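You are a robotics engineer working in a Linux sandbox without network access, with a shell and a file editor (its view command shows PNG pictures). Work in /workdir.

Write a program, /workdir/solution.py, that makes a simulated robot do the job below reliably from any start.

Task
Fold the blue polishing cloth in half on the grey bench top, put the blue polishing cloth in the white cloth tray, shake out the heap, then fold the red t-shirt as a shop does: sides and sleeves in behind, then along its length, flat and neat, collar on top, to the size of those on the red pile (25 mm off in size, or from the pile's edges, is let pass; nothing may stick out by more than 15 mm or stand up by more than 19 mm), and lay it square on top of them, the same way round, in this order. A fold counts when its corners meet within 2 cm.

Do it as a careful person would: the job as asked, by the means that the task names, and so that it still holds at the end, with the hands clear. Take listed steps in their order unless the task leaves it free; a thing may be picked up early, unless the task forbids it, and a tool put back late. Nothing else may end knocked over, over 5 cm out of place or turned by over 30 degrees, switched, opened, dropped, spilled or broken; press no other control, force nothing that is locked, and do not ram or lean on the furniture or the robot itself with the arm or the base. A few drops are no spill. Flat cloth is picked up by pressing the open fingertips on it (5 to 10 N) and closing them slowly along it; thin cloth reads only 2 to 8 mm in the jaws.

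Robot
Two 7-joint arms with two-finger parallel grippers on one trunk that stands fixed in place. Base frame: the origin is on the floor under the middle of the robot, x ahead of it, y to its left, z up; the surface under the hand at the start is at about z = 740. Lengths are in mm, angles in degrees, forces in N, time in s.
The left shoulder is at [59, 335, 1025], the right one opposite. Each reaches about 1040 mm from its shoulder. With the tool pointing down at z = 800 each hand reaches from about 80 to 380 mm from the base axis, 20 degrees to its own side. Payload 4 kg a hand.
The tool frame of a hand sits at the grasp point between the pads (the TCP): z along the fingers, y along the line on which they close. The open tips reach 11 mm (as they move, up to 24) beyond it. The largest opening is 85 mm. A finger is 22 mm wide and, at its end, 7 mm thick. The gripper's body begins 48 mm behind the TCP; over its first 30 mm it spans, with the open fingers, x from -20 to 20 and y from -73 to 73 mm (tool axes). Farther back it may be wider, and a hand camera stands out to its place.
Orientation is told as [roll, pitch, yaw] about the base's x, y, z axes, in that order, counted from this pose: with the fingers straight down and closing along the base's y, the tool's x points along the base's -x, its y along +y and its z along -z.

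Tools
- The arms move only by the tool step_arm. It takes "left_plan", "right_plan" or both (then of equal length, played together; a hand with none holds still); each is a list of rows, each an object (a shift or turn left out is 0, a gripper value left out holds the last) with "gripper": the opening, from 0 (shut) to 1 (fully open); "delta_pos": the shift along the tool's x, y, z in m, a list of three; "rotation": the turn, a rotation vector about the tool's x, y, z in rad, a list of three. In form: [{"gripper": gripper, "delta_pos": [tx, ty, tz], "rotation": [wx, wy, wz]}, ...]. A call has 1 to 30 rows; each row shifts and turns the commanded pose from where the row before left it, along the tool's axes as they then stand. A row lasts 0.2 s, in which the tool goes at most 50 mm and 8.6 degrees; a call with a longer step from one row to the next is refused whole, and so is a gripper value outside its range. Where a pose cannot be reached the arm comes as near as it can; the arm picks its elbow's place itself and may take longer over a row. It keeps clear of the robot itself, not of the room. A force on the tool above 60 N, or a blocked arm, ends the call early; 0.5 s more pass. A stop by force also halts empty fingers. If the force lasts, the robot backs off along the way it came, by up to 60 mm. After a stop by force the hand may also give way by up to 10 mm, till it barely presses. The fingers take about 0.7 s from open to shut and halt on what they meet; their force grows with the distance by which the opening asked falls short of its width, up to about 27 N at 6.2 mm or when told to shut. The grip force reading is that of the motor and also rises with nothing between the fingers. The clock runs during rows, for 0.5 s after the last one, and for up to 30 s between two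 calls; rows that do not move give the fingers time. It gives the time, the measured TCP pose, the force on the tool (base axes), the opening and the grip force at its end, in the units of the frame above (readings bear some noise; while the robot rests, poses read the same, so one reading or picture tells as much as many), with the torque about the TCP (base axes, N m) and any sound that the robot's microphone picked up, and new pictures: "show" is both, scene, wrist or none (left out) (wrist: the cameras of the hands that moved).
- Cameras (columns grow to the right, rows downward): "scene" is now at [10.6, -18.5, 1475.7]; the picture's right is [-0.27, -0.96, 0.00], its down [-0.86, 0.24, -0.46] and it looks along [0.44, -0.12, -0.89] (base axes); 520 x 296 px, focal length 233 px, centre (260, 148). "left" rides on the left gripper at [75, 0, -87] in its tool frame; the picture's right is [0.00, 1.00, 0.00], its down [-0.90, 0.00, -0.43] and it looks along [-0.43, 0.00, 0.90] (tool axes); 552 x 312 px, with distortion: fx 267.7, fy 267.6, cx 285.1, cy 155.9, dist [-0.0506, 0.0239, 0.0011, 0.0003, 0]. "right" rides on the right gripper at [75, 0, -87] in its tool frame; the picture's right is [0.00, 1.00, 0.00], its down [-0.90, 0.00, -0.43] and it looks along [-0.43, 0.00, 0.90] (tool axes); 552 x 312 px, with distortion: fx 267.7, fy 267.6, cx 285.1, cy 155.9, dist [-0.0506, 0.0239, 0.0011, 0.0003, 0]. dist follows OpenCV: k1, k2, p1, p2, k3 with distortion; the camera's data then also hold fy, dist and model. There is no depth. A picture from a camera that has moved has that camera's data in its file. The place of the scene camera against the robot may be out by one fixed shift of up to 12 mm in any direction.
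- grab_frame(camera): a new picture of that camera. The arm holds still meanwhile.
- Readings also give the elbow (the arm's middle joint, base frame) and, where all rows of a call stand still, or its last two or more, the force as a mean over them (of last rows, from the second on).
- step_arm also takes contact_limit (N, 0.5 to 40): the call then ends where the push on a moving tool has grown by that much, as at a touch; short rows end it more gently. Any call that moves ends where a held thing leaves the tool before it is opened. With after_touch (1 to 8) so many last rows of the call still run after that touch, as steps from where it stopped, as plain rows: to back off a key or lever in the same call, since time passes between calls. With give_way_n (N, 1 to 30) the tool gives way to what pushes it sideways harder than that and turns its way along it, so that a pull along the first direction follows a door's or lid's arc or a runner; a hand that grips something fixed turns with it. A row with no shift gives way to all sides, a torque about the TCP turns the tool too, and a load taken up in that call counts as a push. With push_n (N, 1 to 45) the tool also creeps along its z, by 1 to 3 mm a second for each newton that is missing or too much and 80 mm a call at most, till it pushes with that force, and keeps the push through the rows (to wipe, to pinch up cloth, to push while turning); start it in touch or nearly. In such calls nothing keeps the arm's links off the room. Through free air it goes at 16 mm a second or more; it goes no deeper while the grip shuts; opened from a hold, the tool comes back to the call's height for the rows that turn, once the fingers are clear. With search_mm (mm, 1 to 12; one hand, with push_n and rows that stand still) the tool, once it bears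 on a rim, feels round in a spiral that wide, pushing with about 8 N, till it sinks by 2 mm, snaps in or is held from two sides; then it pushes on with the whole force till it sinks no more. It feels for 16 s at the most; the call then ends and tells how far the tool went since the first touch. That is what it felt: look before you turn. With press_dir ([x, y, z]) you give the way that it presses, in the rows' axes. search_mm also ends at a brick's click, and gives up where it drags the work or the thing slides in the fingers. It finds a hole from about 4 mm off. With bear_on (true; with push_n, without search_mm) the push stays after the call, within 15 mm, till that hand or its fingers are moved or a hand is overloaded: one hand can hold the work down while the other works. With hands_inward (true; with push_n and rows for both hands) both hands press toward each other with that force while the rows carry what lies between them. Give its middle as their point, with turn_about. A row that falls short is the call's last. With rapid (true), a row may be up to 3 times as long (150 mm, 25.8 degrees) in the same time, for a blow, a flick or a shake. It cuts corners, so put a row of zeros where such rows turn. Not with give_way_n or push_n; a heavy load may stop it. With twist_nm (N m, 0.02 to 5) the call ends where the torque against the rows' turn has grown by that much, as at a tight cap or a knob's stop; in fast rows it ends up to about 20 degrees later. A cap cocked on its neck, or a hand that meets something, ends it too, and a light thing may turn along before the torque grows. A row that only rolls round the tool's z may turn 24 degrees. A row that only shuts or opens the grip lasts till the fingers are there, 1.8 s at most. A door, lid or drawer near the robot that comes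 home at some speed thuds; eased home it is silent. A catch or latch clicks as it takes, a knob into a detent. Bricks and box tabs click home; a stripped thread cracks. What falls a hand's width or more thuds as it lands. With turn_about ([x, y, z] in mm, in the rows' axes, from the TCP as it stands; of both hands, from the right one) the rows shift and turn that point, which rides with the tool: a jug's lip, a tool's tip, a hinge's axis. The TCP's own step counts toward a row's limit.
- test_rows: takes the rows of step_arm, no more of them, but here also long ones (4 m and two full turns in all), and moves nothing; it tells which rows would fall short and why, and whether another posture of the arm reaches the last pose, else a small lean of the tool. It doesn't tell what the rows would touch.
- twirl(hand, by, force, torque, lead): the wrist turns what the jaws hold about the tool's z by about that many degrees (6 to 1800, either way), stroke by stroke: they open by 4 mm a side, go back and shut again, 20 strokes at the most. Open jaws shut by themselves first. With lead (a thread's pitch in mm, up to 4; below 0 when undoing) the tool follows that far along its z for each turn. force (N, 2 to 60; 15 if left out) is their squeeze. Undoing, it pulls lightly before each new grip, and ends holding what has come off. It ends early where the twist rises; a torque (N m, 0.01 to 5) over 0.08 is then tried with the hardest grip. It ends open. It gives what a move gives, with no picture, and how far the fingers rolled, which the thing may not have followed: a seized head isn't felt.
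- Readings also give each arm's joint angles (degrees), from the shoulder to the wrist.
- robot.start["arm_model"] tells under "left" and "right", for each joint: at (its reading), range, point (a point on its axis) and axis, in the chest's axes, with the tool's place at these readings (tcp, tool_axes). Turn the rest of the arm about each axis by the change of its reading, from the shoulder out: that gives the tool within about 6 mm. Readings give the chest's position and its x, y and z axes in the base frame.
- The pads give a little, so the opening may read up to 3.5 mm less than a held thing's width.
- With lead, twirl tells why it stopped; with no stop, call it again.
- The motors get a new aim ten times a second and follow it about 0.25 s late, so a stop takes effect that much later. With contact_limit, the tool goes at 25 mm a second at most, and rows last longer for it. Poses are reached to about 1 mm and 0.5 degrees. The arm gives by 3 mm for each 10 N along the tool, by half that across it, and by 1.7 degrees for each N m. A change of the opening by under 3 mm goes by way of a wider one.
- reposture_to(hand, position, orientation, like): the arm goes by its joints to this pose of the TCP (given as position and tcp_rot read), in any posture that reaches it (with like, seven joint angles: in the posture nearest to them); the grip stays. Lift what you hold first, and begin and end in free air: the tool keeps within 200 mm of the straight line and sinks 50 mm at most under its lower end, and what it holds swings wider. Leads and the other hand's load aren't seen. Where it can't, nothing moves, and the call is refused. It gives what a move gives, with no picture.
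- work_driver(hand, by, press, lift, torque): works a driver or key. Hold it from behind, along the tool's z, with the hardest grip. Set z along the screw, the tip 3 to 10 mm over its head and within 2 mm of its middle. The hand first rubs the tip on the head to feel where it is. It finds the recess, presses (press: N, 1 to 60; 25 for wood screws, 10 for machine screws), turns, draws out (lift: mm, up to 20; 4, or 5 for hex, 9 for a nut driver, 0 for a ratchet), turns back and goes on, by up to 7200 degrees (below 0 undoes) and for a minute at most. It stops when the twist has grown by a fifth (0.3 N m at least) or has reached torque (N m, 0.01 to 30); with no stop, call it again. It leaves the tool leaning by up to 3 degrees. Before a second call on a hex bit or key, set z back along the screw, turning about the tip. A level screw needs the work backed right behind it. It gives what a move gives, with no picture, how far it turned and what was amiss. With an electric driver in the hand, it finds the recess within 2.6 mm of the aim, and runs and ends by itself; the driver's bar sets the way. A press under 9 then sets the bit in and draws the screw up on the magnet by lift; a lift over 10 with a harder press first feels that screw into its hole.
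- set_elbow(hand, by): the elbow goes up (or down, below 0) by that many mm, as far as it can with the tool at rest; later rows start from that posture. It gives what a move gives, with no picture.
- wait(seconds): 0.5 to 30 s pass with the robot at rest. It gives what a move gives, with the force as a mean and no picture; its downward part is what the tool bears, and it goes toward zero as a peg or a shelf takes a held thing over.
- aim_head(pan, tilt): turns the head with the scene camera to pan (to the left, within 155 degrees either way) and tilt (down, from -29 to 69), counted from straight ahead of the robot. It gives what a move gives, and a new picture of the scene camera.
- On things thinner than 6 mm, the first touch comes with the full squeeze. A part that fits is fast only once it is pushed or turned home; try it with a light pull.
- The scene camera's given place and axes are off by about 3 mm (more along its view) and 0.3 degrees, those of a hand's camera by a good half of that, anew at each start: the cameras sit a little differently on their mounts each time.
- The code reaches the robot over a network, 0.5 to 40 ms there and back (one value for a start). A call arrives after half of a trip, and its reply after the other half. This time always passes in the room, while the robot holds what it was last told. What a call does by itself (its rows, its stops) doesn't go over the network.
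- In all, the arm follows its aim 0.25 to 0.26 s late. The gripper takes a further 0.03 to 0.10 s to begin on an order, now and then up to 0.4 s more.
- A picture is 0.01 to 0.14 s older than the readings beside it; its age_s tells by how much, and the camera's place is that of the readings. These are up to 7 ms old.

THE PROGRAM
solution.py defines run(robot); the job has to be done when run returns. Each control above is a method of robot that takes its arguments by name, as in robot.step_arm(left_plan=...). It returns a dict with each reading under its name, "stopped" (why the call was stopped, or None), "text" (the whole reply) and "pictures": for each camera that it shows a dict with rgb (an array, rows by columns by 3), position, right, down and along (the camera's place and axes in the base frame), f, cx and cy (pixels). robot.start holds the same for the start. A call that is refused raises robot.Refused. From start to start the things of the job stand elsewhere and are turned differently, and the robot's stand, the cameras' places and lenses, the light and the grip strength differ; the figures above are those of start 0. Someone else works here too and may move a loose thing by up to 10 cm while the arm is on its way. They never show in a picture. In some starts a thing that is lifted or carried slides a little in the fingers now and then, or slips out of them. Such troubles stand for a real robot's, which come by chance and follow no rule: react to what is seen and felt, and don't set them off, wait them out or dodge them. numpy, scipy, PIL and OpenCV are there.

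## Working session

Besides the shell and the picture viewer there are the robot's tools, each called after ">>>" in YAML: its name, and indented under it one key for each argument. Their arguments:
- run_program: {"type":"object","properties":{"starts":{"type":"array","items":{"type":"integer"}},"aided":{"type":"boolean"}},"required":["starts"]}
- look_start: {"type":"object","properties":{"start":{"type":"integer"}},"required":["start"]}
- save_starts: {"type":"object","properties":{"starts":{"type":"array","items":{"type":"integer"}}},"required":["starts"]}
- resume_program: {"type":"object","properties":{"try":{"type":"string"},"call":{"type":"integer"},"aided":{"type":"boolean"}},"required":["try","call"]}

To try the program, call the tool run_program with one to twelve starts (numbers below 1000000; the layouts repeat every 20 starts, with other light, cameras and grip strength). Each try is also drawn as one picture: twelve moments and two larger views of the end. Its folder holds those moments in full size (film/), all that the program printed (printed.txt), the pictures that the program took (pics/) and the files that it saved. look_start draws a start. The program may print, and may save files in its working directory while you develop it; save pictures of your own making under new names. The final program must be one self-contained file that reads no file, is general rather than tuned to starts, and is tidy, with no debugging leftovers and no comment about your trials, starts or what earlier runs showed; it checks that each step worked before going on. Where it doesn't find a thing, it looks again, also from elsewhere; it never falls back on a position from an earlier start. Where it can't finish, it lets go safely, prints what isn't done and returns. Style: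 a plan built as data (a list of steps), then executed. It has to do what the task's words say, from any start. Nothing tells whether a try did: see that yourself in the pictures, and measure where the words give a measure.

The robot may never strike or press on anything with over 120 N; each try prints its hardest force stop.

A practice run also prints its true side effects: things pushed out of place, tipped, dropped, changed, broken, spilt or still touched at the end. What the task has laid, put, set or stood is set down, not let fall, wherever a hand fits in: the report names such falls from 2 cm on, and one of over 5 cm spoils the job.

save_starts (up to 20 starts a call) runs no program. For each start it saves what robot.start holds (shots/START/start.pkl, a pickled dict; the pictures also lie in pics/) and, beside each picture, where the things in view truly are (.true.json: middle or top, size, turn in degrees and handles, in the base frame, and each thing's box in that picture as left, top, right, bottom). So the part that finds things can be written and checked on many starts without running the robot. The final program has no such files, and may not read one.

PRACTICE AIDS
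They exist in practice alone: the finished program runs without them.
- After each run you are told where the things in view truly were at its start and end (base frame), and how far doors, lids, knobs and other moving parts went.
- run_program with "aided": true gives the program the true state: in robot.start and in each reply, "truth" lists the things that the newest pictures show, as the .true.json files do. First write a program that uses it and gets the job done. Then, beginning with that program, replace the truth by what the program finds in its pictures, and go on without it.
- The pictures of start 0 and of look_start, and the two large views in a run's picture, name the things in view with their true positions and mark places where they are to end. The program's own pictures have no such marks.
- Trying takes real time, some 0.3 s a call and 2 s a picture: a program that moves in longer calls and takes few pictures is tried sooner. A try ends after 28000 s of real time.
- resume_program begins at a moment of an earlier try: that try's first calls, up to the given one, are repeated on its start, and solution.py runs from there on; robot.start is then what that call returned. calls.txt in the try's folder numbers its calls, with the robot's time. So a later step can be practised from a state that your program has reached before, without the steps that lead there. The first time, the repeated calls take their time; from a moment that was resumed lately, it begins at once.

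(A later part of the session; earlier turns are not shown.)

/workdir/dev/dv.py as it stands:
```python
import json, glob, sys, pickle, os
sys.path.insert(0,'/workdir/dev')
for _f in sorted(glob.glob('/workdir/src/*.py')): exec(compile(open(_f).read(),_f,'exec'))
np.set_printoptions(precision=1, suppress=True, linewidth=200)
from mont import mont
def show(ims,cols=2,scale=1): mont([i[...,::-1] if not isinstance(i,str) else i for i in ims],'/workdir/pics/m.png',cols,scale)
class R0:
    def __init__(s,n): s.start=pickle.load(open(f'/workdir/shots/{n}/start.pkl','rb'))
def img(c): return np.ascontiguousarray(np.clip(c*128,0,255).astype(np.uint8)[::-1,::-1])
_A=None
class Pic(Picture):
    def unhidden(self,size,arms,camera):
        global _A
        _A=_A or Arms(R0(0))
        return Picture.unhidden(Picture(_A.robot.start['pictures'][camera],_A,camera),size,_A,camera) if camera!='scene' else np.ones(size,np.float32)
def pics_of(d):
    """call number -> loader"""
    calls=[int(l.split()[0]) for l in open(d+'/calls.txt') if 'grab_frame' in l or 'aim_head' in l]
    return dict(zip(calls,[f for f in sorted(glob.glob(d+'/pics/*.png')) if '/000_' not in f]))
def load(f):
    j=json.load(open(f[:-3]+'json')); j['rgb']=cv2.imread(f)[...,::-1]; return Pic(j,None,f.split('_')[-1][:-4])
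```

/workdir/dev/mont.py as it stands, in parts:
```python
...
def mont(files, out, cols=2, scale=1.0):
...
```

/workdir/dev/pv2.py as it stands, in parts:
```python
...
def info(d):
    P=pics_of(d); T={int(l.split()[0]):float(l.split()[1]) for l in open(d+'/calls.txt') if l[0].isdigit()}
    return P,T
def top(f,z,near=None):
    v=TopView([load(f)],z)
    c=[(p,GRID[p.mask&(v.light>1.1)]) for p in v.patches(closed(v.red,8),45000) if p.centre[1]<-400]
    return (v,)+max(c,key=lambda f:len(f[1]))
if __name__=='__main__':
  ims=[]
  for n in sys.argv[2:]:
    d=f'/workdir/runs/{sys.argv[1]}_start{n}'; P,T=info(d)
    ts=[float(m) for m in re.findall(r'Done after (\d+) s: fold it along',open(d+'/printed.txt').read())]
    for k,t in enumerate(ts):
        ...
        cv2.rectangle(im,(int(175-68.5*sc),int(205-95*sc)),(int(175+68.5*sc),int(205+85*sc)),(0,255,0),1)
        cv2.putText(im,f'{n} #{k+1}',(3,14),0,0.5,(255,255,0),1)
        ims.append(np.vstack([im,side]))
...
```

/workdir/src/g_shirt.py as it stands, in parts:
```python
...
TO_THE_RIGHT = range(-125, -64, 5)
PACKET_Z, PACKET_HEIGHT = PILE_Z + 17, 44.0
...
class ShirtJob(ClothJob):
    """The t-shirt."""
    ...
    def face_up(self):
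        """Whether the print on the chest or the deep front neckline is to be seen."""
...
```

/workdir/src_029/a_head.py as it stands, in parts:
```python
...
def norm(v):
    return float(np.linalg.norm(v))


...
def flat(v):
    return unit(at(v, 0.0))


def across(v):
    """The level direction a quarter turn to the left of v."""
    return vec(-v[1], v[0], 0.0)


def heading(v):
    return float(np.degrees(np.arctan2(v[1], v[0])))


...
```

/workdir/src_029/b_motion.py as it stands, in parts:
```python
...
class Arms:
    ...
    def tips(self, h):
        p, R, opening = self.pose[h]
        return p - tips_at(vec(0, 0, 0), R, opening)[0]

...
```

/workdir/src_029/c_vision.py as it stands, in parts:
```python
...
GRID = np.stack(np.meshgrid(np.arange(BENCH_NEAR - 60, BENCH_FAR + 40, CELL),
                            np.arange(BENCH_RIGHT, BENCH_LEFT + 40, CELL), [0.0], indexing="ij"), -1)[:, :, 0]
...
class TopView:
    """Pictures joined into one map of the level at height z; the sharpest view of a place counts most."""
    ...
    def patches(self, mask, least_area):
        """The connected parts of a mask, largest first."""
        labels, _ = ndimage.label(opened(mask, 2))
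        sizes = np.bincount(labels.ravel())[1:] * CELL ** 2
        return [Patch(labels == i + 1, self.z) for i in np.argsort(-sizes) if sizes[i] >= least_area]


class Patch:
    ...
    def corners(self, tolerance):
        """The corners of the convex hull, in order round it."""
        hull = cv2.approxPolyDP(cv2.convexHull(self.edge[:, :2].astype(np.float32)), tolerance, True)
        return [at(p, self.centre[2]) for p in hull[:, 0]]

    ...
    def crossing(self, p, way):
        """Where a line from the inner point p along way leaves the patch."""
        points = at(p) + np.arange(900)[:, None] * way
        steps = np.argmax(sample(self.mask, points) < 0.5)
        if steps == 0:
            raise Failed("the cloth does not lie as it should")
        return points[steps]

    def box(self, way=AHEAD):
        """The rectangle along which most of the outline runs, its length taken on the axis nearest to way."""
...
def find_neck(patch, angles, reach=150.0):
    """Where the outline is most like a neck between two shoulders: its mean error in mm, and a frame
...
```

View /workdir/pics/m.png

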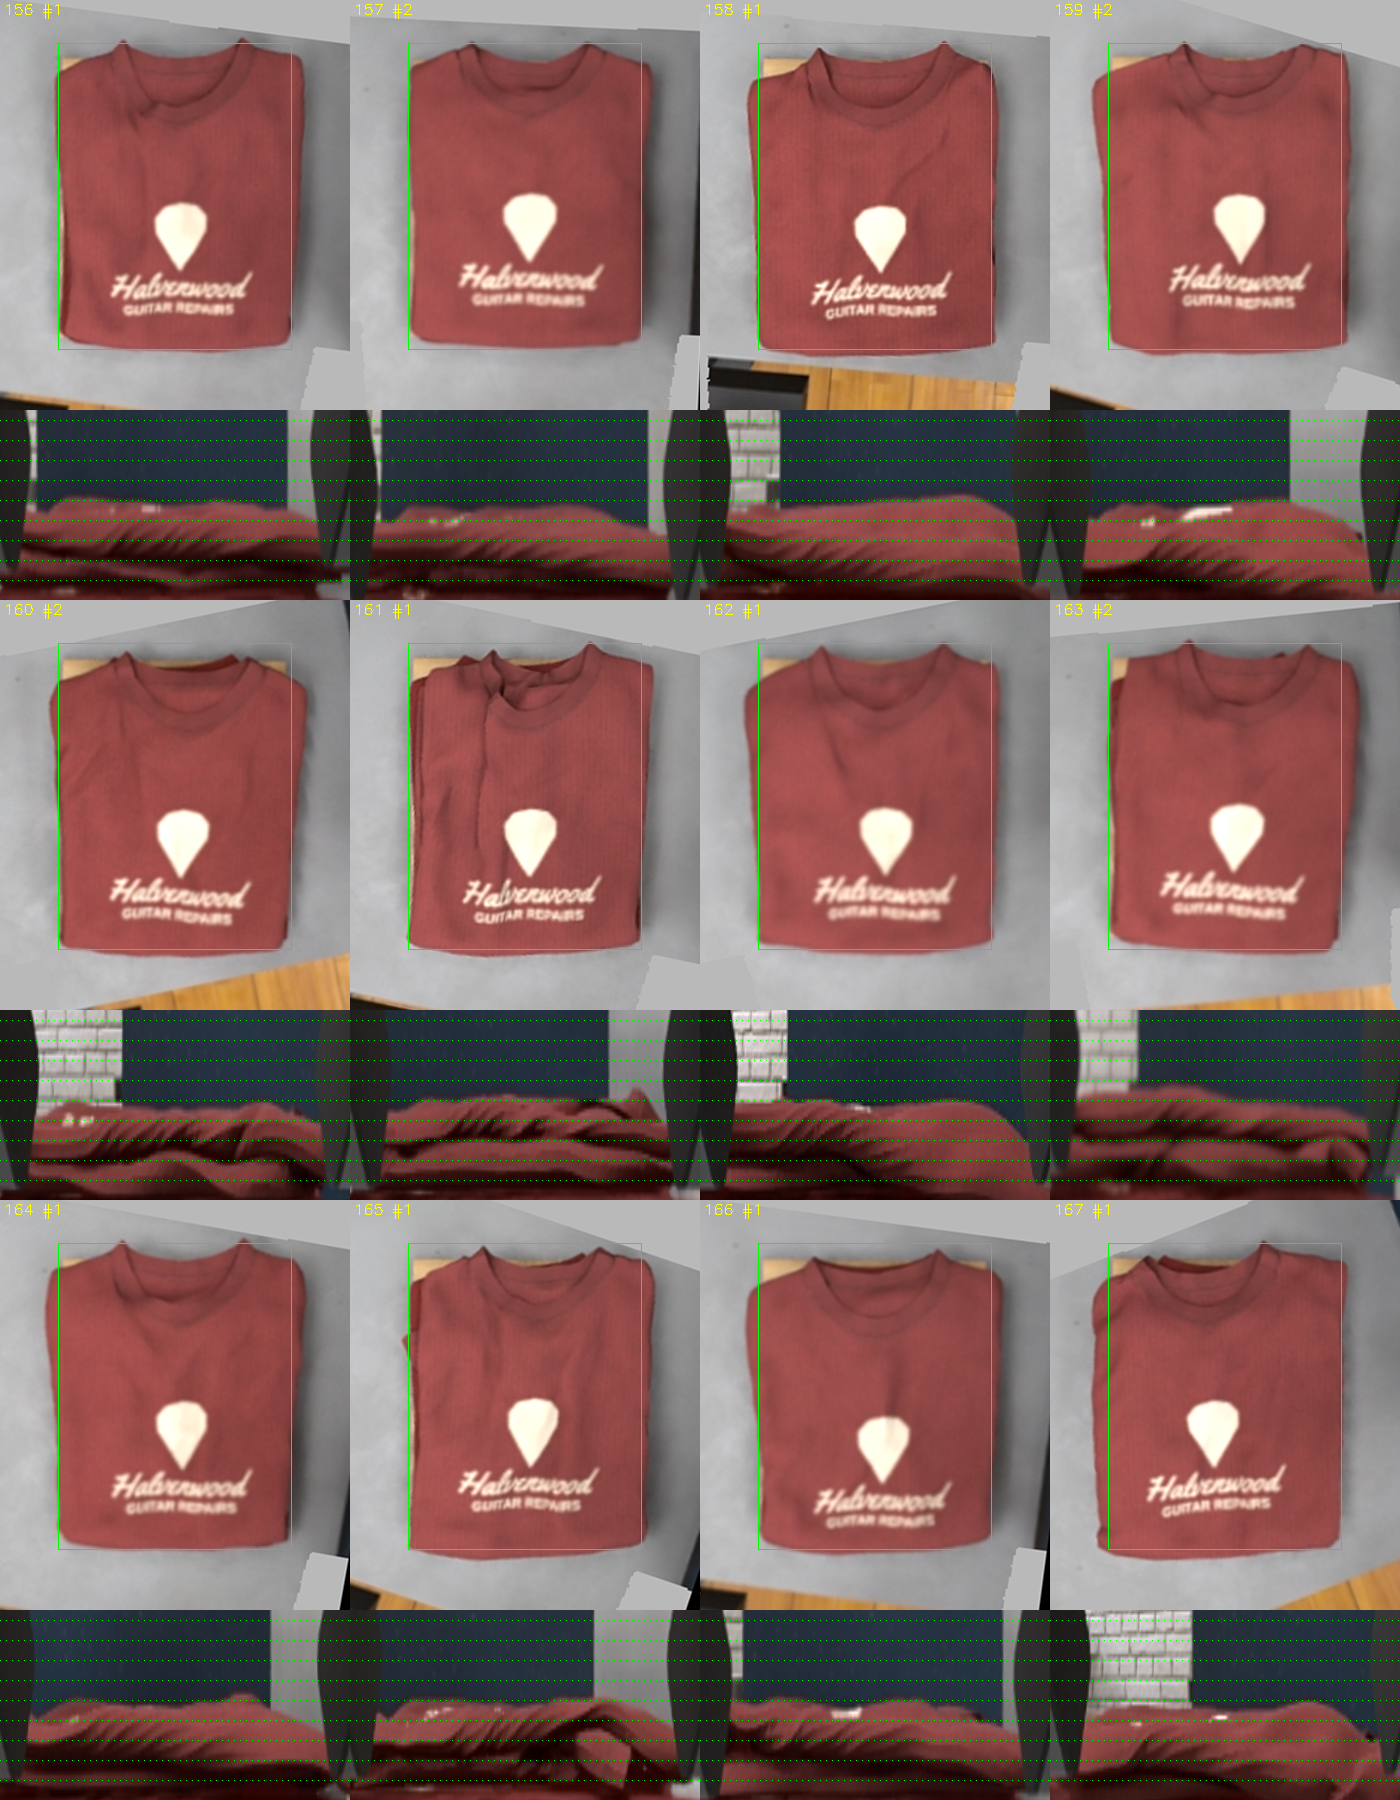

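```bash
cd /workdir/dev && cat > sw.py <<'E'
"""strip widths against packet widths: sw.py run starts..."""
from pv2 import *
ims=[]; A=[]
for n in sys.argv[2:]:
    d=f'/workdir/runs/{sys.argv[1]}_start{n}'; P,T=info(d); txt=open(d+'/printed.txt').read()
    ts=[float(m) for m in re.findall(r'Done after (\d+) s: fold it along',txt)]
    us=[float(m) for m in re.findall(r'Done after (\d+) s: see that it is as wide',txt)]
    for k,t in enumerate(ts):
        u=max(x for x in us if x<t)
        cs=[c for c in P if abs(T[c]-u)<0.8][:2]
        v=TopView([load(P[c]) for c in cs],744); sh=[p for p in v.patches(v.red&(GRID[...,1]>-300),12000)][0]
        e,neck=find_neck(sh,TO_THE_RIGHT,115); way=sh.box(neck.way).way
        D=(50,70,120,200,280,340,430,500,590)
        far,near=[np.array([(sh.crossing(neck.centre-dd*way,s*across(way))-neck.centre)@across(way) for dd in D]) for s in (1,-1)]
        R=[c for c in P if 'right' in P[c]]
        b=[c for c in R if T[c]>t][0]; v2,p,pr=top(P[b],PACKET_Z); box=p.box(flat(p.centre-pr.mean(0)))
        e2,n2=find_neck(p,heading(box.way)+np.arange(-10,11,5),100)
        f2,r2=[np.array([(p.crossing(n2.centre-dd*box.way,s*across(box.way))-n2.centre)@across(box.way) for dd in D[:5]]) for s in (1,-1)]
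        I=lambda x:str(np.round(x).astype(int).tolist()).replace(' ','')
        print(n,k,'strip',I(far-near),'far',I(far[:5]),'near',I(-near[:5]),'| packet',I(f2-r2),'far',I(f2),'near',I(-r2))
        A.append(np.r_[far-near,f2-r2,far[:5],-near[:5],f2,-r2])
        im=img(v.colour*1.4); ims.append(cv2.putText(np.ascontiguousarray(cv2.resize(im[165:365,10:400],None,fx=1.2,fy=1.2)),f'{n} #{k+1}',(3,14),0,0.5,(255,255,0),1))
A=np.array(A); print(A.mean(0).round()); print(A.std(0).round())
mont([i[...,::-1] for i in ims],'/workdir/pics/m2.png',4)
E
python sw.py 029 156 157 158 159 160 161 162 163 164 165 166 167; K=redo python pv2.py 029 157 159 160 163
```

```text
156 0 strip [271,271,266,264,262,261,264,269,274] far [131,130,127,126,123] near [140,141,139,138,139] | packet [293,294,291,280,273] far [149,150,148,138,139] near [144,144,143,142,134]
157 0 strip [268,268,270,271,276,278,285,283,279] far [129,132,133,136,140] near [139,136,137,135,136] | packet [287,291,299,301,297] far [160,165,176,175,170] near [127,126,123,126,127]
157 1 strip [270,267,263,261,258,260,267,265,269] far [130,131,131,131,128] near [140,136,132,130,130] | packet [287,285,281,272,269] far [141,142,142,136,134] near [146,143,139,136,135]
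158 0 strip [271,273,271,271,272,272,273,275,280] far [145,149,148,149,148] near [126,124,123,122,124] | packet [289,295,292,283,282] far [156,160,157,154,154] near [133,135,135,129,128]
159 0 strip [272,274,270,270,258,254,256,263,287] far [138,140,138,139,129] near [134,134,132,131,129] | packet [299,299,293,290,278] far [147,153,151,153,147] near [152,146,142,137,131]
159 1 strip [274,274,272,270,270,274,273,275,290] far [151,151,153,152,149] near [123,123,119,118,121] | packet [301,302,299,289,285] far [178,178,175,170,167] near [123,124,124,119,118]
160 0 strip [281,276,277,275,271,267,265,268,271] far [127,127,128,128,126] near [154,149,149,147,145] | packet [295,305,305,294,291] far [139,141,140,137,140] near [156,164,165,157,151]
160 1 strip [273,270,263,260,260,260,265,267,273] far [133,132,129,127,126] near [140,138,134,133,134] | packet [297,303,294,279,269] far [146,150,144,139,137] near [151,153,150,140,132]
161 0 strip [266,265,266,264,260,262,266,268,276] far [132,136,135,133,130] near [134,129,131,131,130] | packet [286,286,283,274,267] far [143,145,143,138,137] near [143,141,140,136,130]
162 0 strip [279,276,277,272,271,271,275,276,279] far [143,143,143,141,140] near [136,133,134,131,131] | packet [292,300,297,287,277] far [155,163,160,154,146] near [137,137,137,133,131]
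163 0 strip [275,274,269,266,266,263,265,266,265] far [129,128,125,121,120] near [146,146,144,145,146] | packet [307,306,300,287,278] far [168,165,160,151,147] near [139,141,140,136,131]
163 1 strip [266,265,262,259,257,251,255,261,266] far [129,130,127,124,122] near [137,135,135,135,135] | packet [282,295,292,282,270] far [149,161,159,152,146] near [133,134,133,130,124]
164 0 strip [280,274,271,267,266,265,265,263,266] far [141,140,139,139,139] near [139,134,132,128,127] | packet [302,306,299,283,277] far [157,159,157,149,147] near [145,147,142,134,130]
165 0 strip [263,262,258,263,266,267,278,280,285] far [127,129,126,132,134] near [136,133,132,131,132] | packet [288,288,290,277,275] far [151,152,156,146,148] near [137,136,134,131,127]
166 0 strip [278,278,270,265,261,260,265,268,275] far [142,143,138,135,132] near [136,135,132,130,129] | packet [299,301,299,283,270] far [150,153,153,144,140] near [149,148,146,139,130]
167 0 strip [275,277,273,272,271,269,275,276,277] far [122,124,124,124,123] near [153,153,149,148,148] | packet [293,296,292,294,288] far [135,141,139,143,140] near [158,155,153,151,148]
[273. 272. 269. 267. 265. 265. 268. 270. 276. 294. 297. 294. 285. 278. 134. 135. 134. 134. 132. 138. 136. 135. 133. 134. 152. 155. 154. 149. 146. 142. 142. 140. 136. 132.]
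[ 5.  5.  5.  5.  6.  7.  8.  6.  7.  7.  7.  6.  8.  8.  8.  8.  8.  9.  9.  8.  8.  8.  8.  7. 11. 10. 11. 11. 10. 10. 10. 10.  9.  8.]
157 0 pile [353.6 277.5] box 338x273 off [  1.  11. -20.   9.] size [10. 28.] packet box 345x294 own extents [362. 304.] turn -0.8 side -5 top 821.5
159 0 pile [359.  281.1] box 344x277 off [ -4.   8. -28.   1.] size [13. 29.] packet box 355x287 own extents [373. 308.] turn -0.7 side -6 top 821.0
160 0 pile [353.5 277.2] box 339x273 off [ -8.  -5. -21.  10.] size [ 2. 31.] packet box 342x294 own extents [359. 307.] turn -1.2 side 0 top 826.5
163 0 pile [355.8 279.5] box 341x275 off [ 2.  5. -7. 22.] size [ 3. 29.] packet box 341x286 own extents [359. 308.] turn 0.2 side 2 top 826.5
```

View /workdir/pics/m.png

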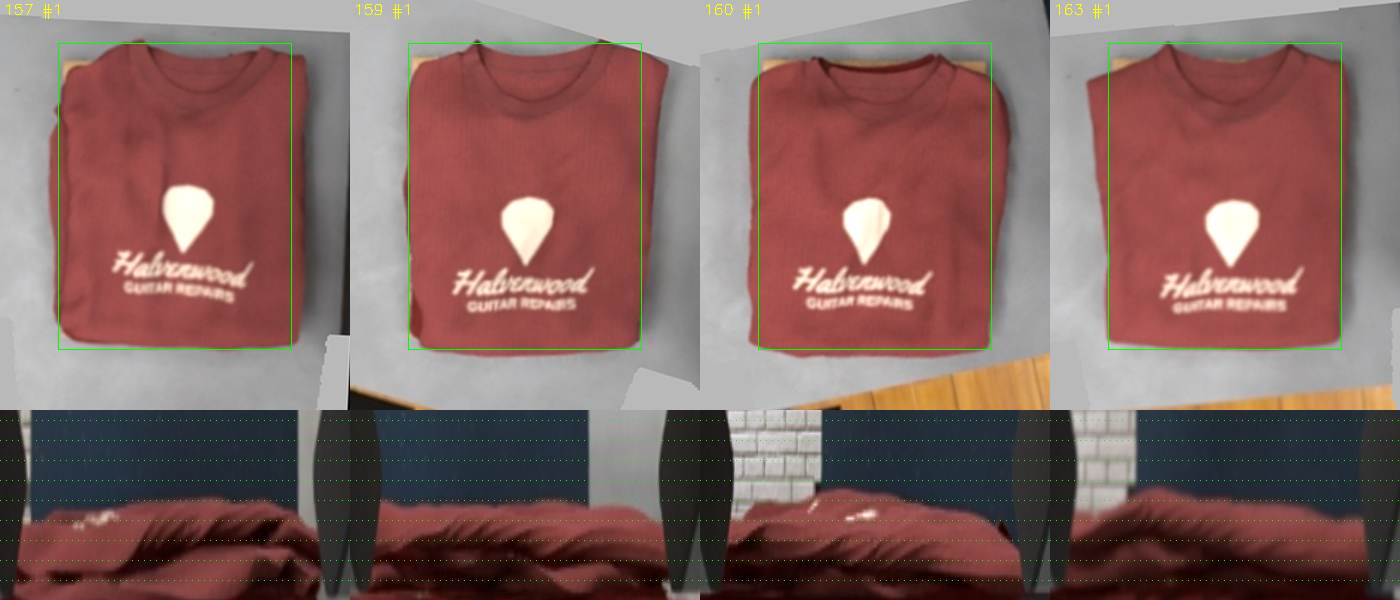

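View /workdir/pics/m2.png

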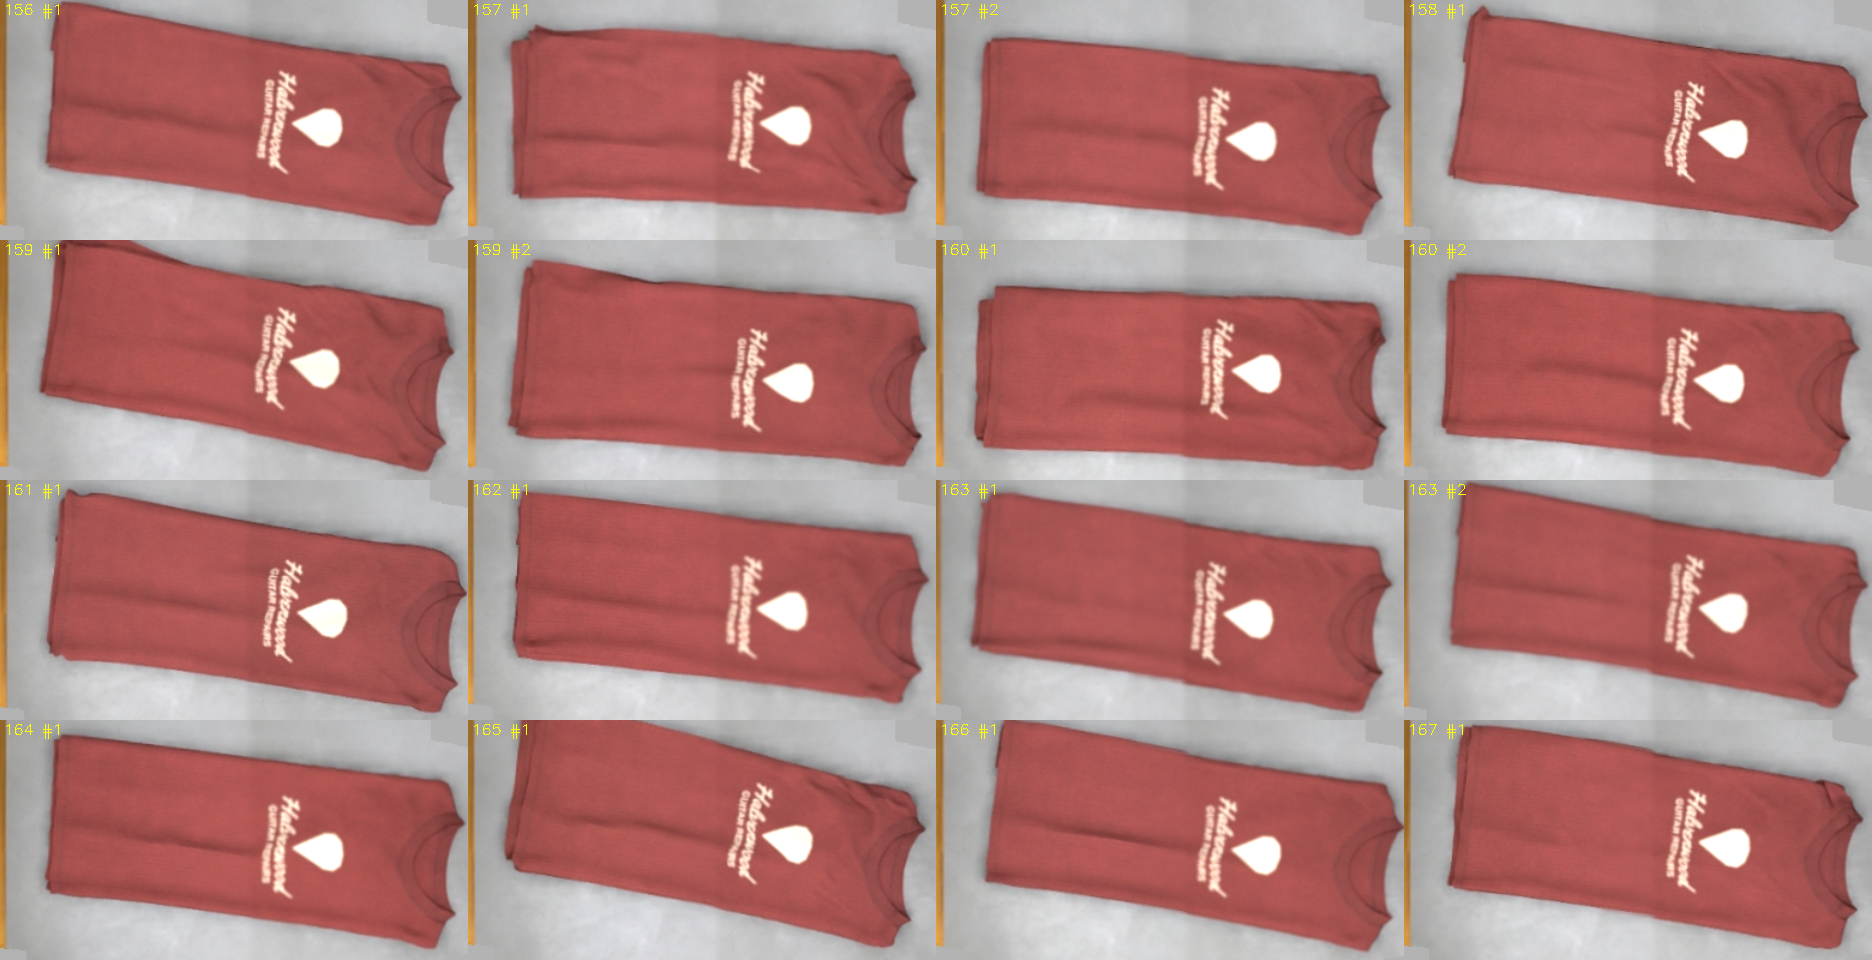

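```bash
cd /workdir/dev && cat > tv2.py <<'E'
"""overviews of a clean run between two times: tv2.py run start t0 t1"""
from pv2 import *
def views(d,t0,t1):
    P,T=info(d)
    for c in P:
        if t0<=T[c]<=t1 and 'left' in P[c] and 'right' in P.get(c+1,''):
            yield T[c],'scene' in P.get(c+2,''),TopView([load(P[c]),load(P[c+1])],744)
if __name__=='__main__':
  ims=[]
  for arg in sys.argv[2:]:
    n,t0,t1=arg.split(':')
    for t,ov,v in views(f'/workdir/runs/{sys.argv[1]}_start{n}',float(t0),float(t1)):
        ps=v.patches(v.red&(GRID[...,1]>-365),12000)
        if not ps: continue
        sh=ps[0]; tips=max(itertools.combinations(sh.corners(1),2),key=lambda p:norm(p[0]-p[1]))
        label=f'{n} {t:.0f}s span {norm(tips[0]-tips[1]):.0f} a{sh.area/1000:.0f}'; l2=''
        if sh.area>125000:
            j=ShirtJob.__new__(ShirtJob); j.view=v; j.shirt=sh
            e,j.neck=find_neck(sh,range(-70,71,5) if ov else TO_THE_RIGHT); l2=f'e{e:.1f} h{heading(j.neck.way):.0f} {"up" if j.face_up() else "down"}'
        im=np.ascontiguousarray(cv2.resize(img(v.colour*1.4)[20:430,10:480],None,fx=.55,fy=.55,interpolation=cv2.INTER_AREA))
        cv2.putText(im,label,(3,14),0,0.5,(0,0,255),1); cv2.putText(im,l2,(3,30),0,0.5,(0,0,255),1); ims.append(im)
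  show(ims,int(os.environ.get('C',7)))
E
python tv2.py 029 164:128:1445
```

```text
(no output)
```

View /workdir/pics/m.png

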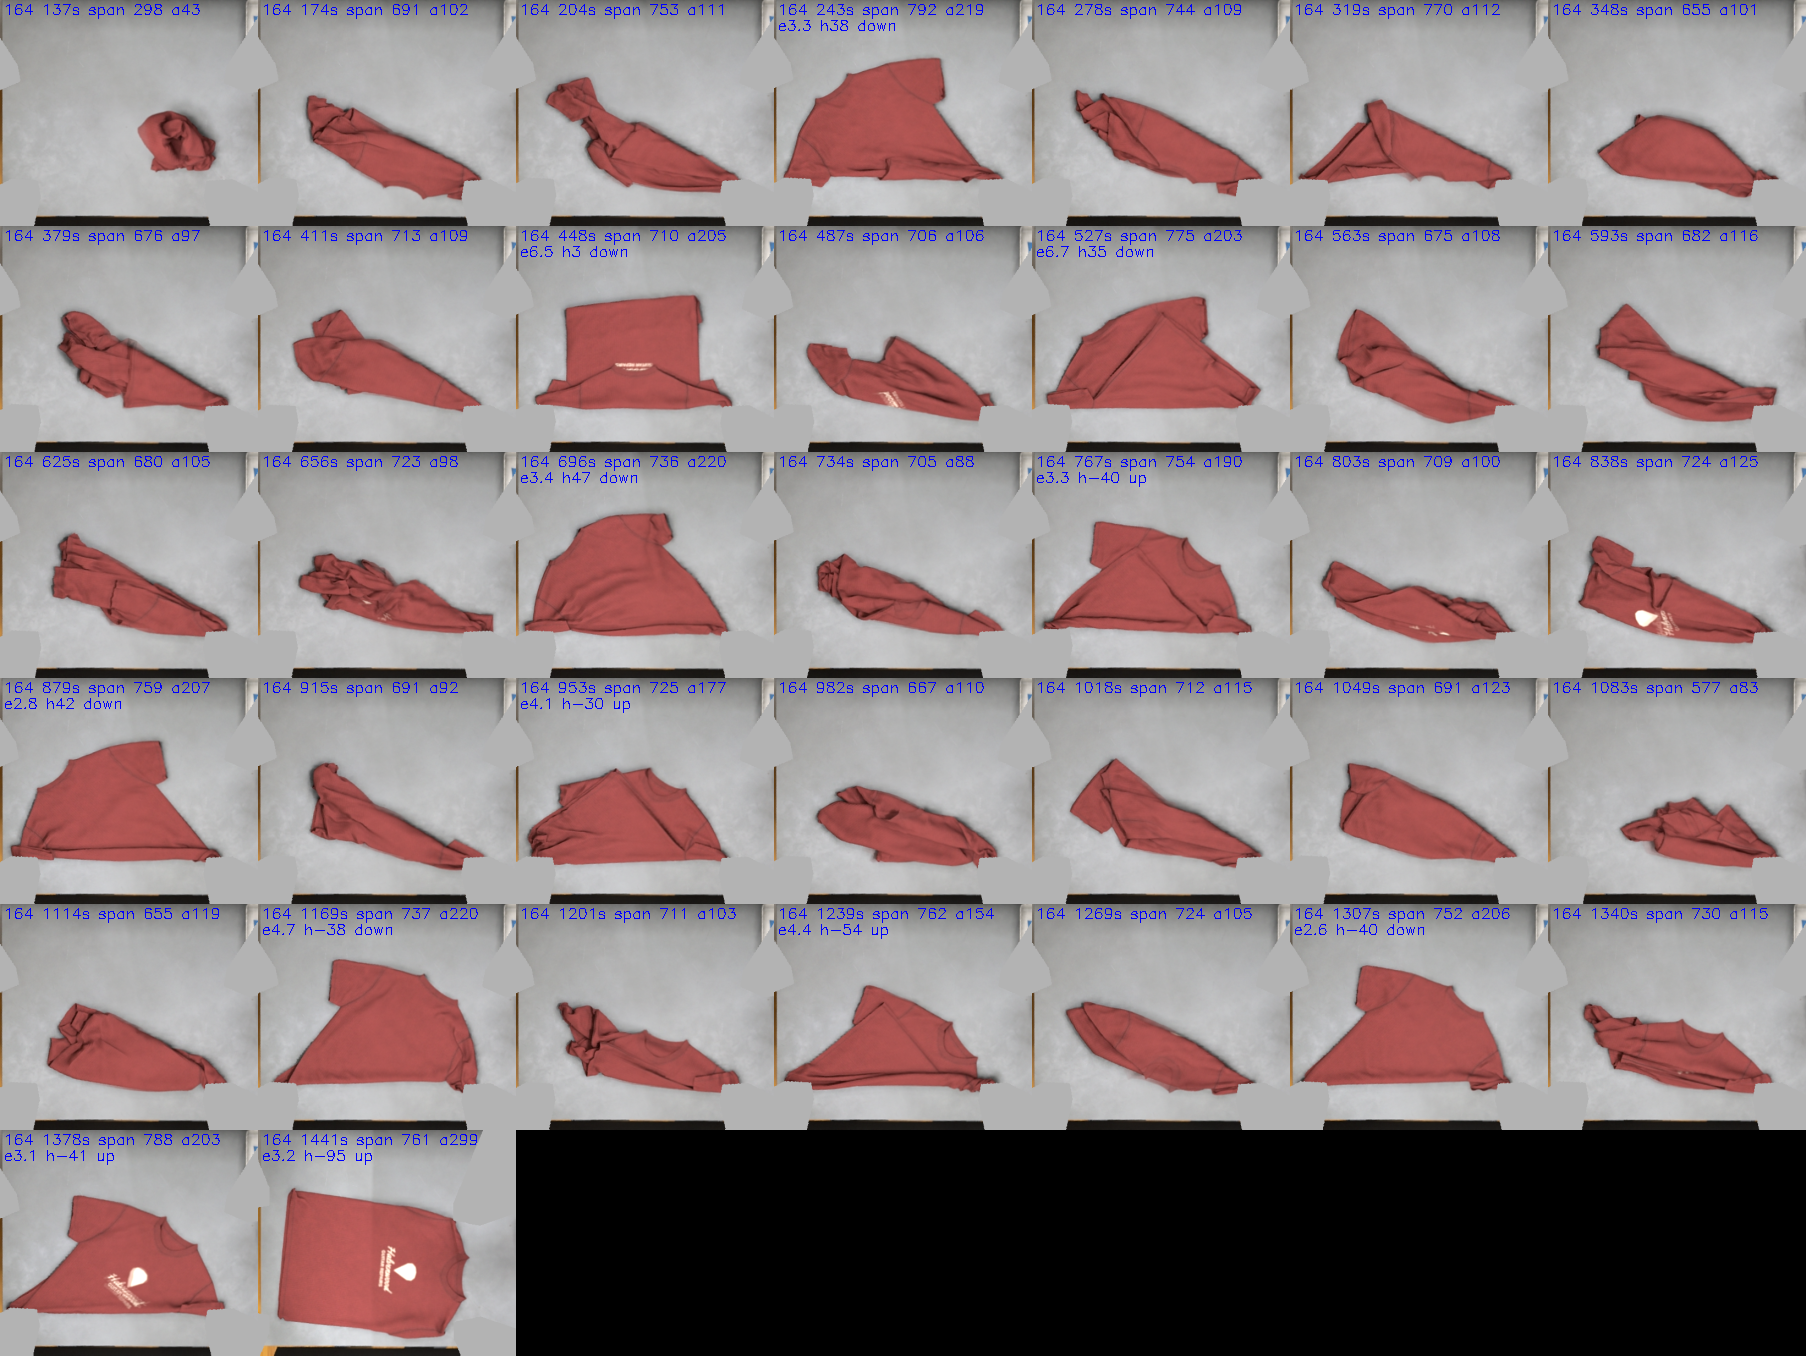

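```bash
cd /workdir/dev && C=8 python tv2.py 029 156:218:1016 160:221:937 167:123:523; cp ../pics/m.png ../pics/m2.png; C=8 python tv2.py 029 163:460:1256 166:141:341 159:570:879 158:127:406
```

```text
(no output)
```

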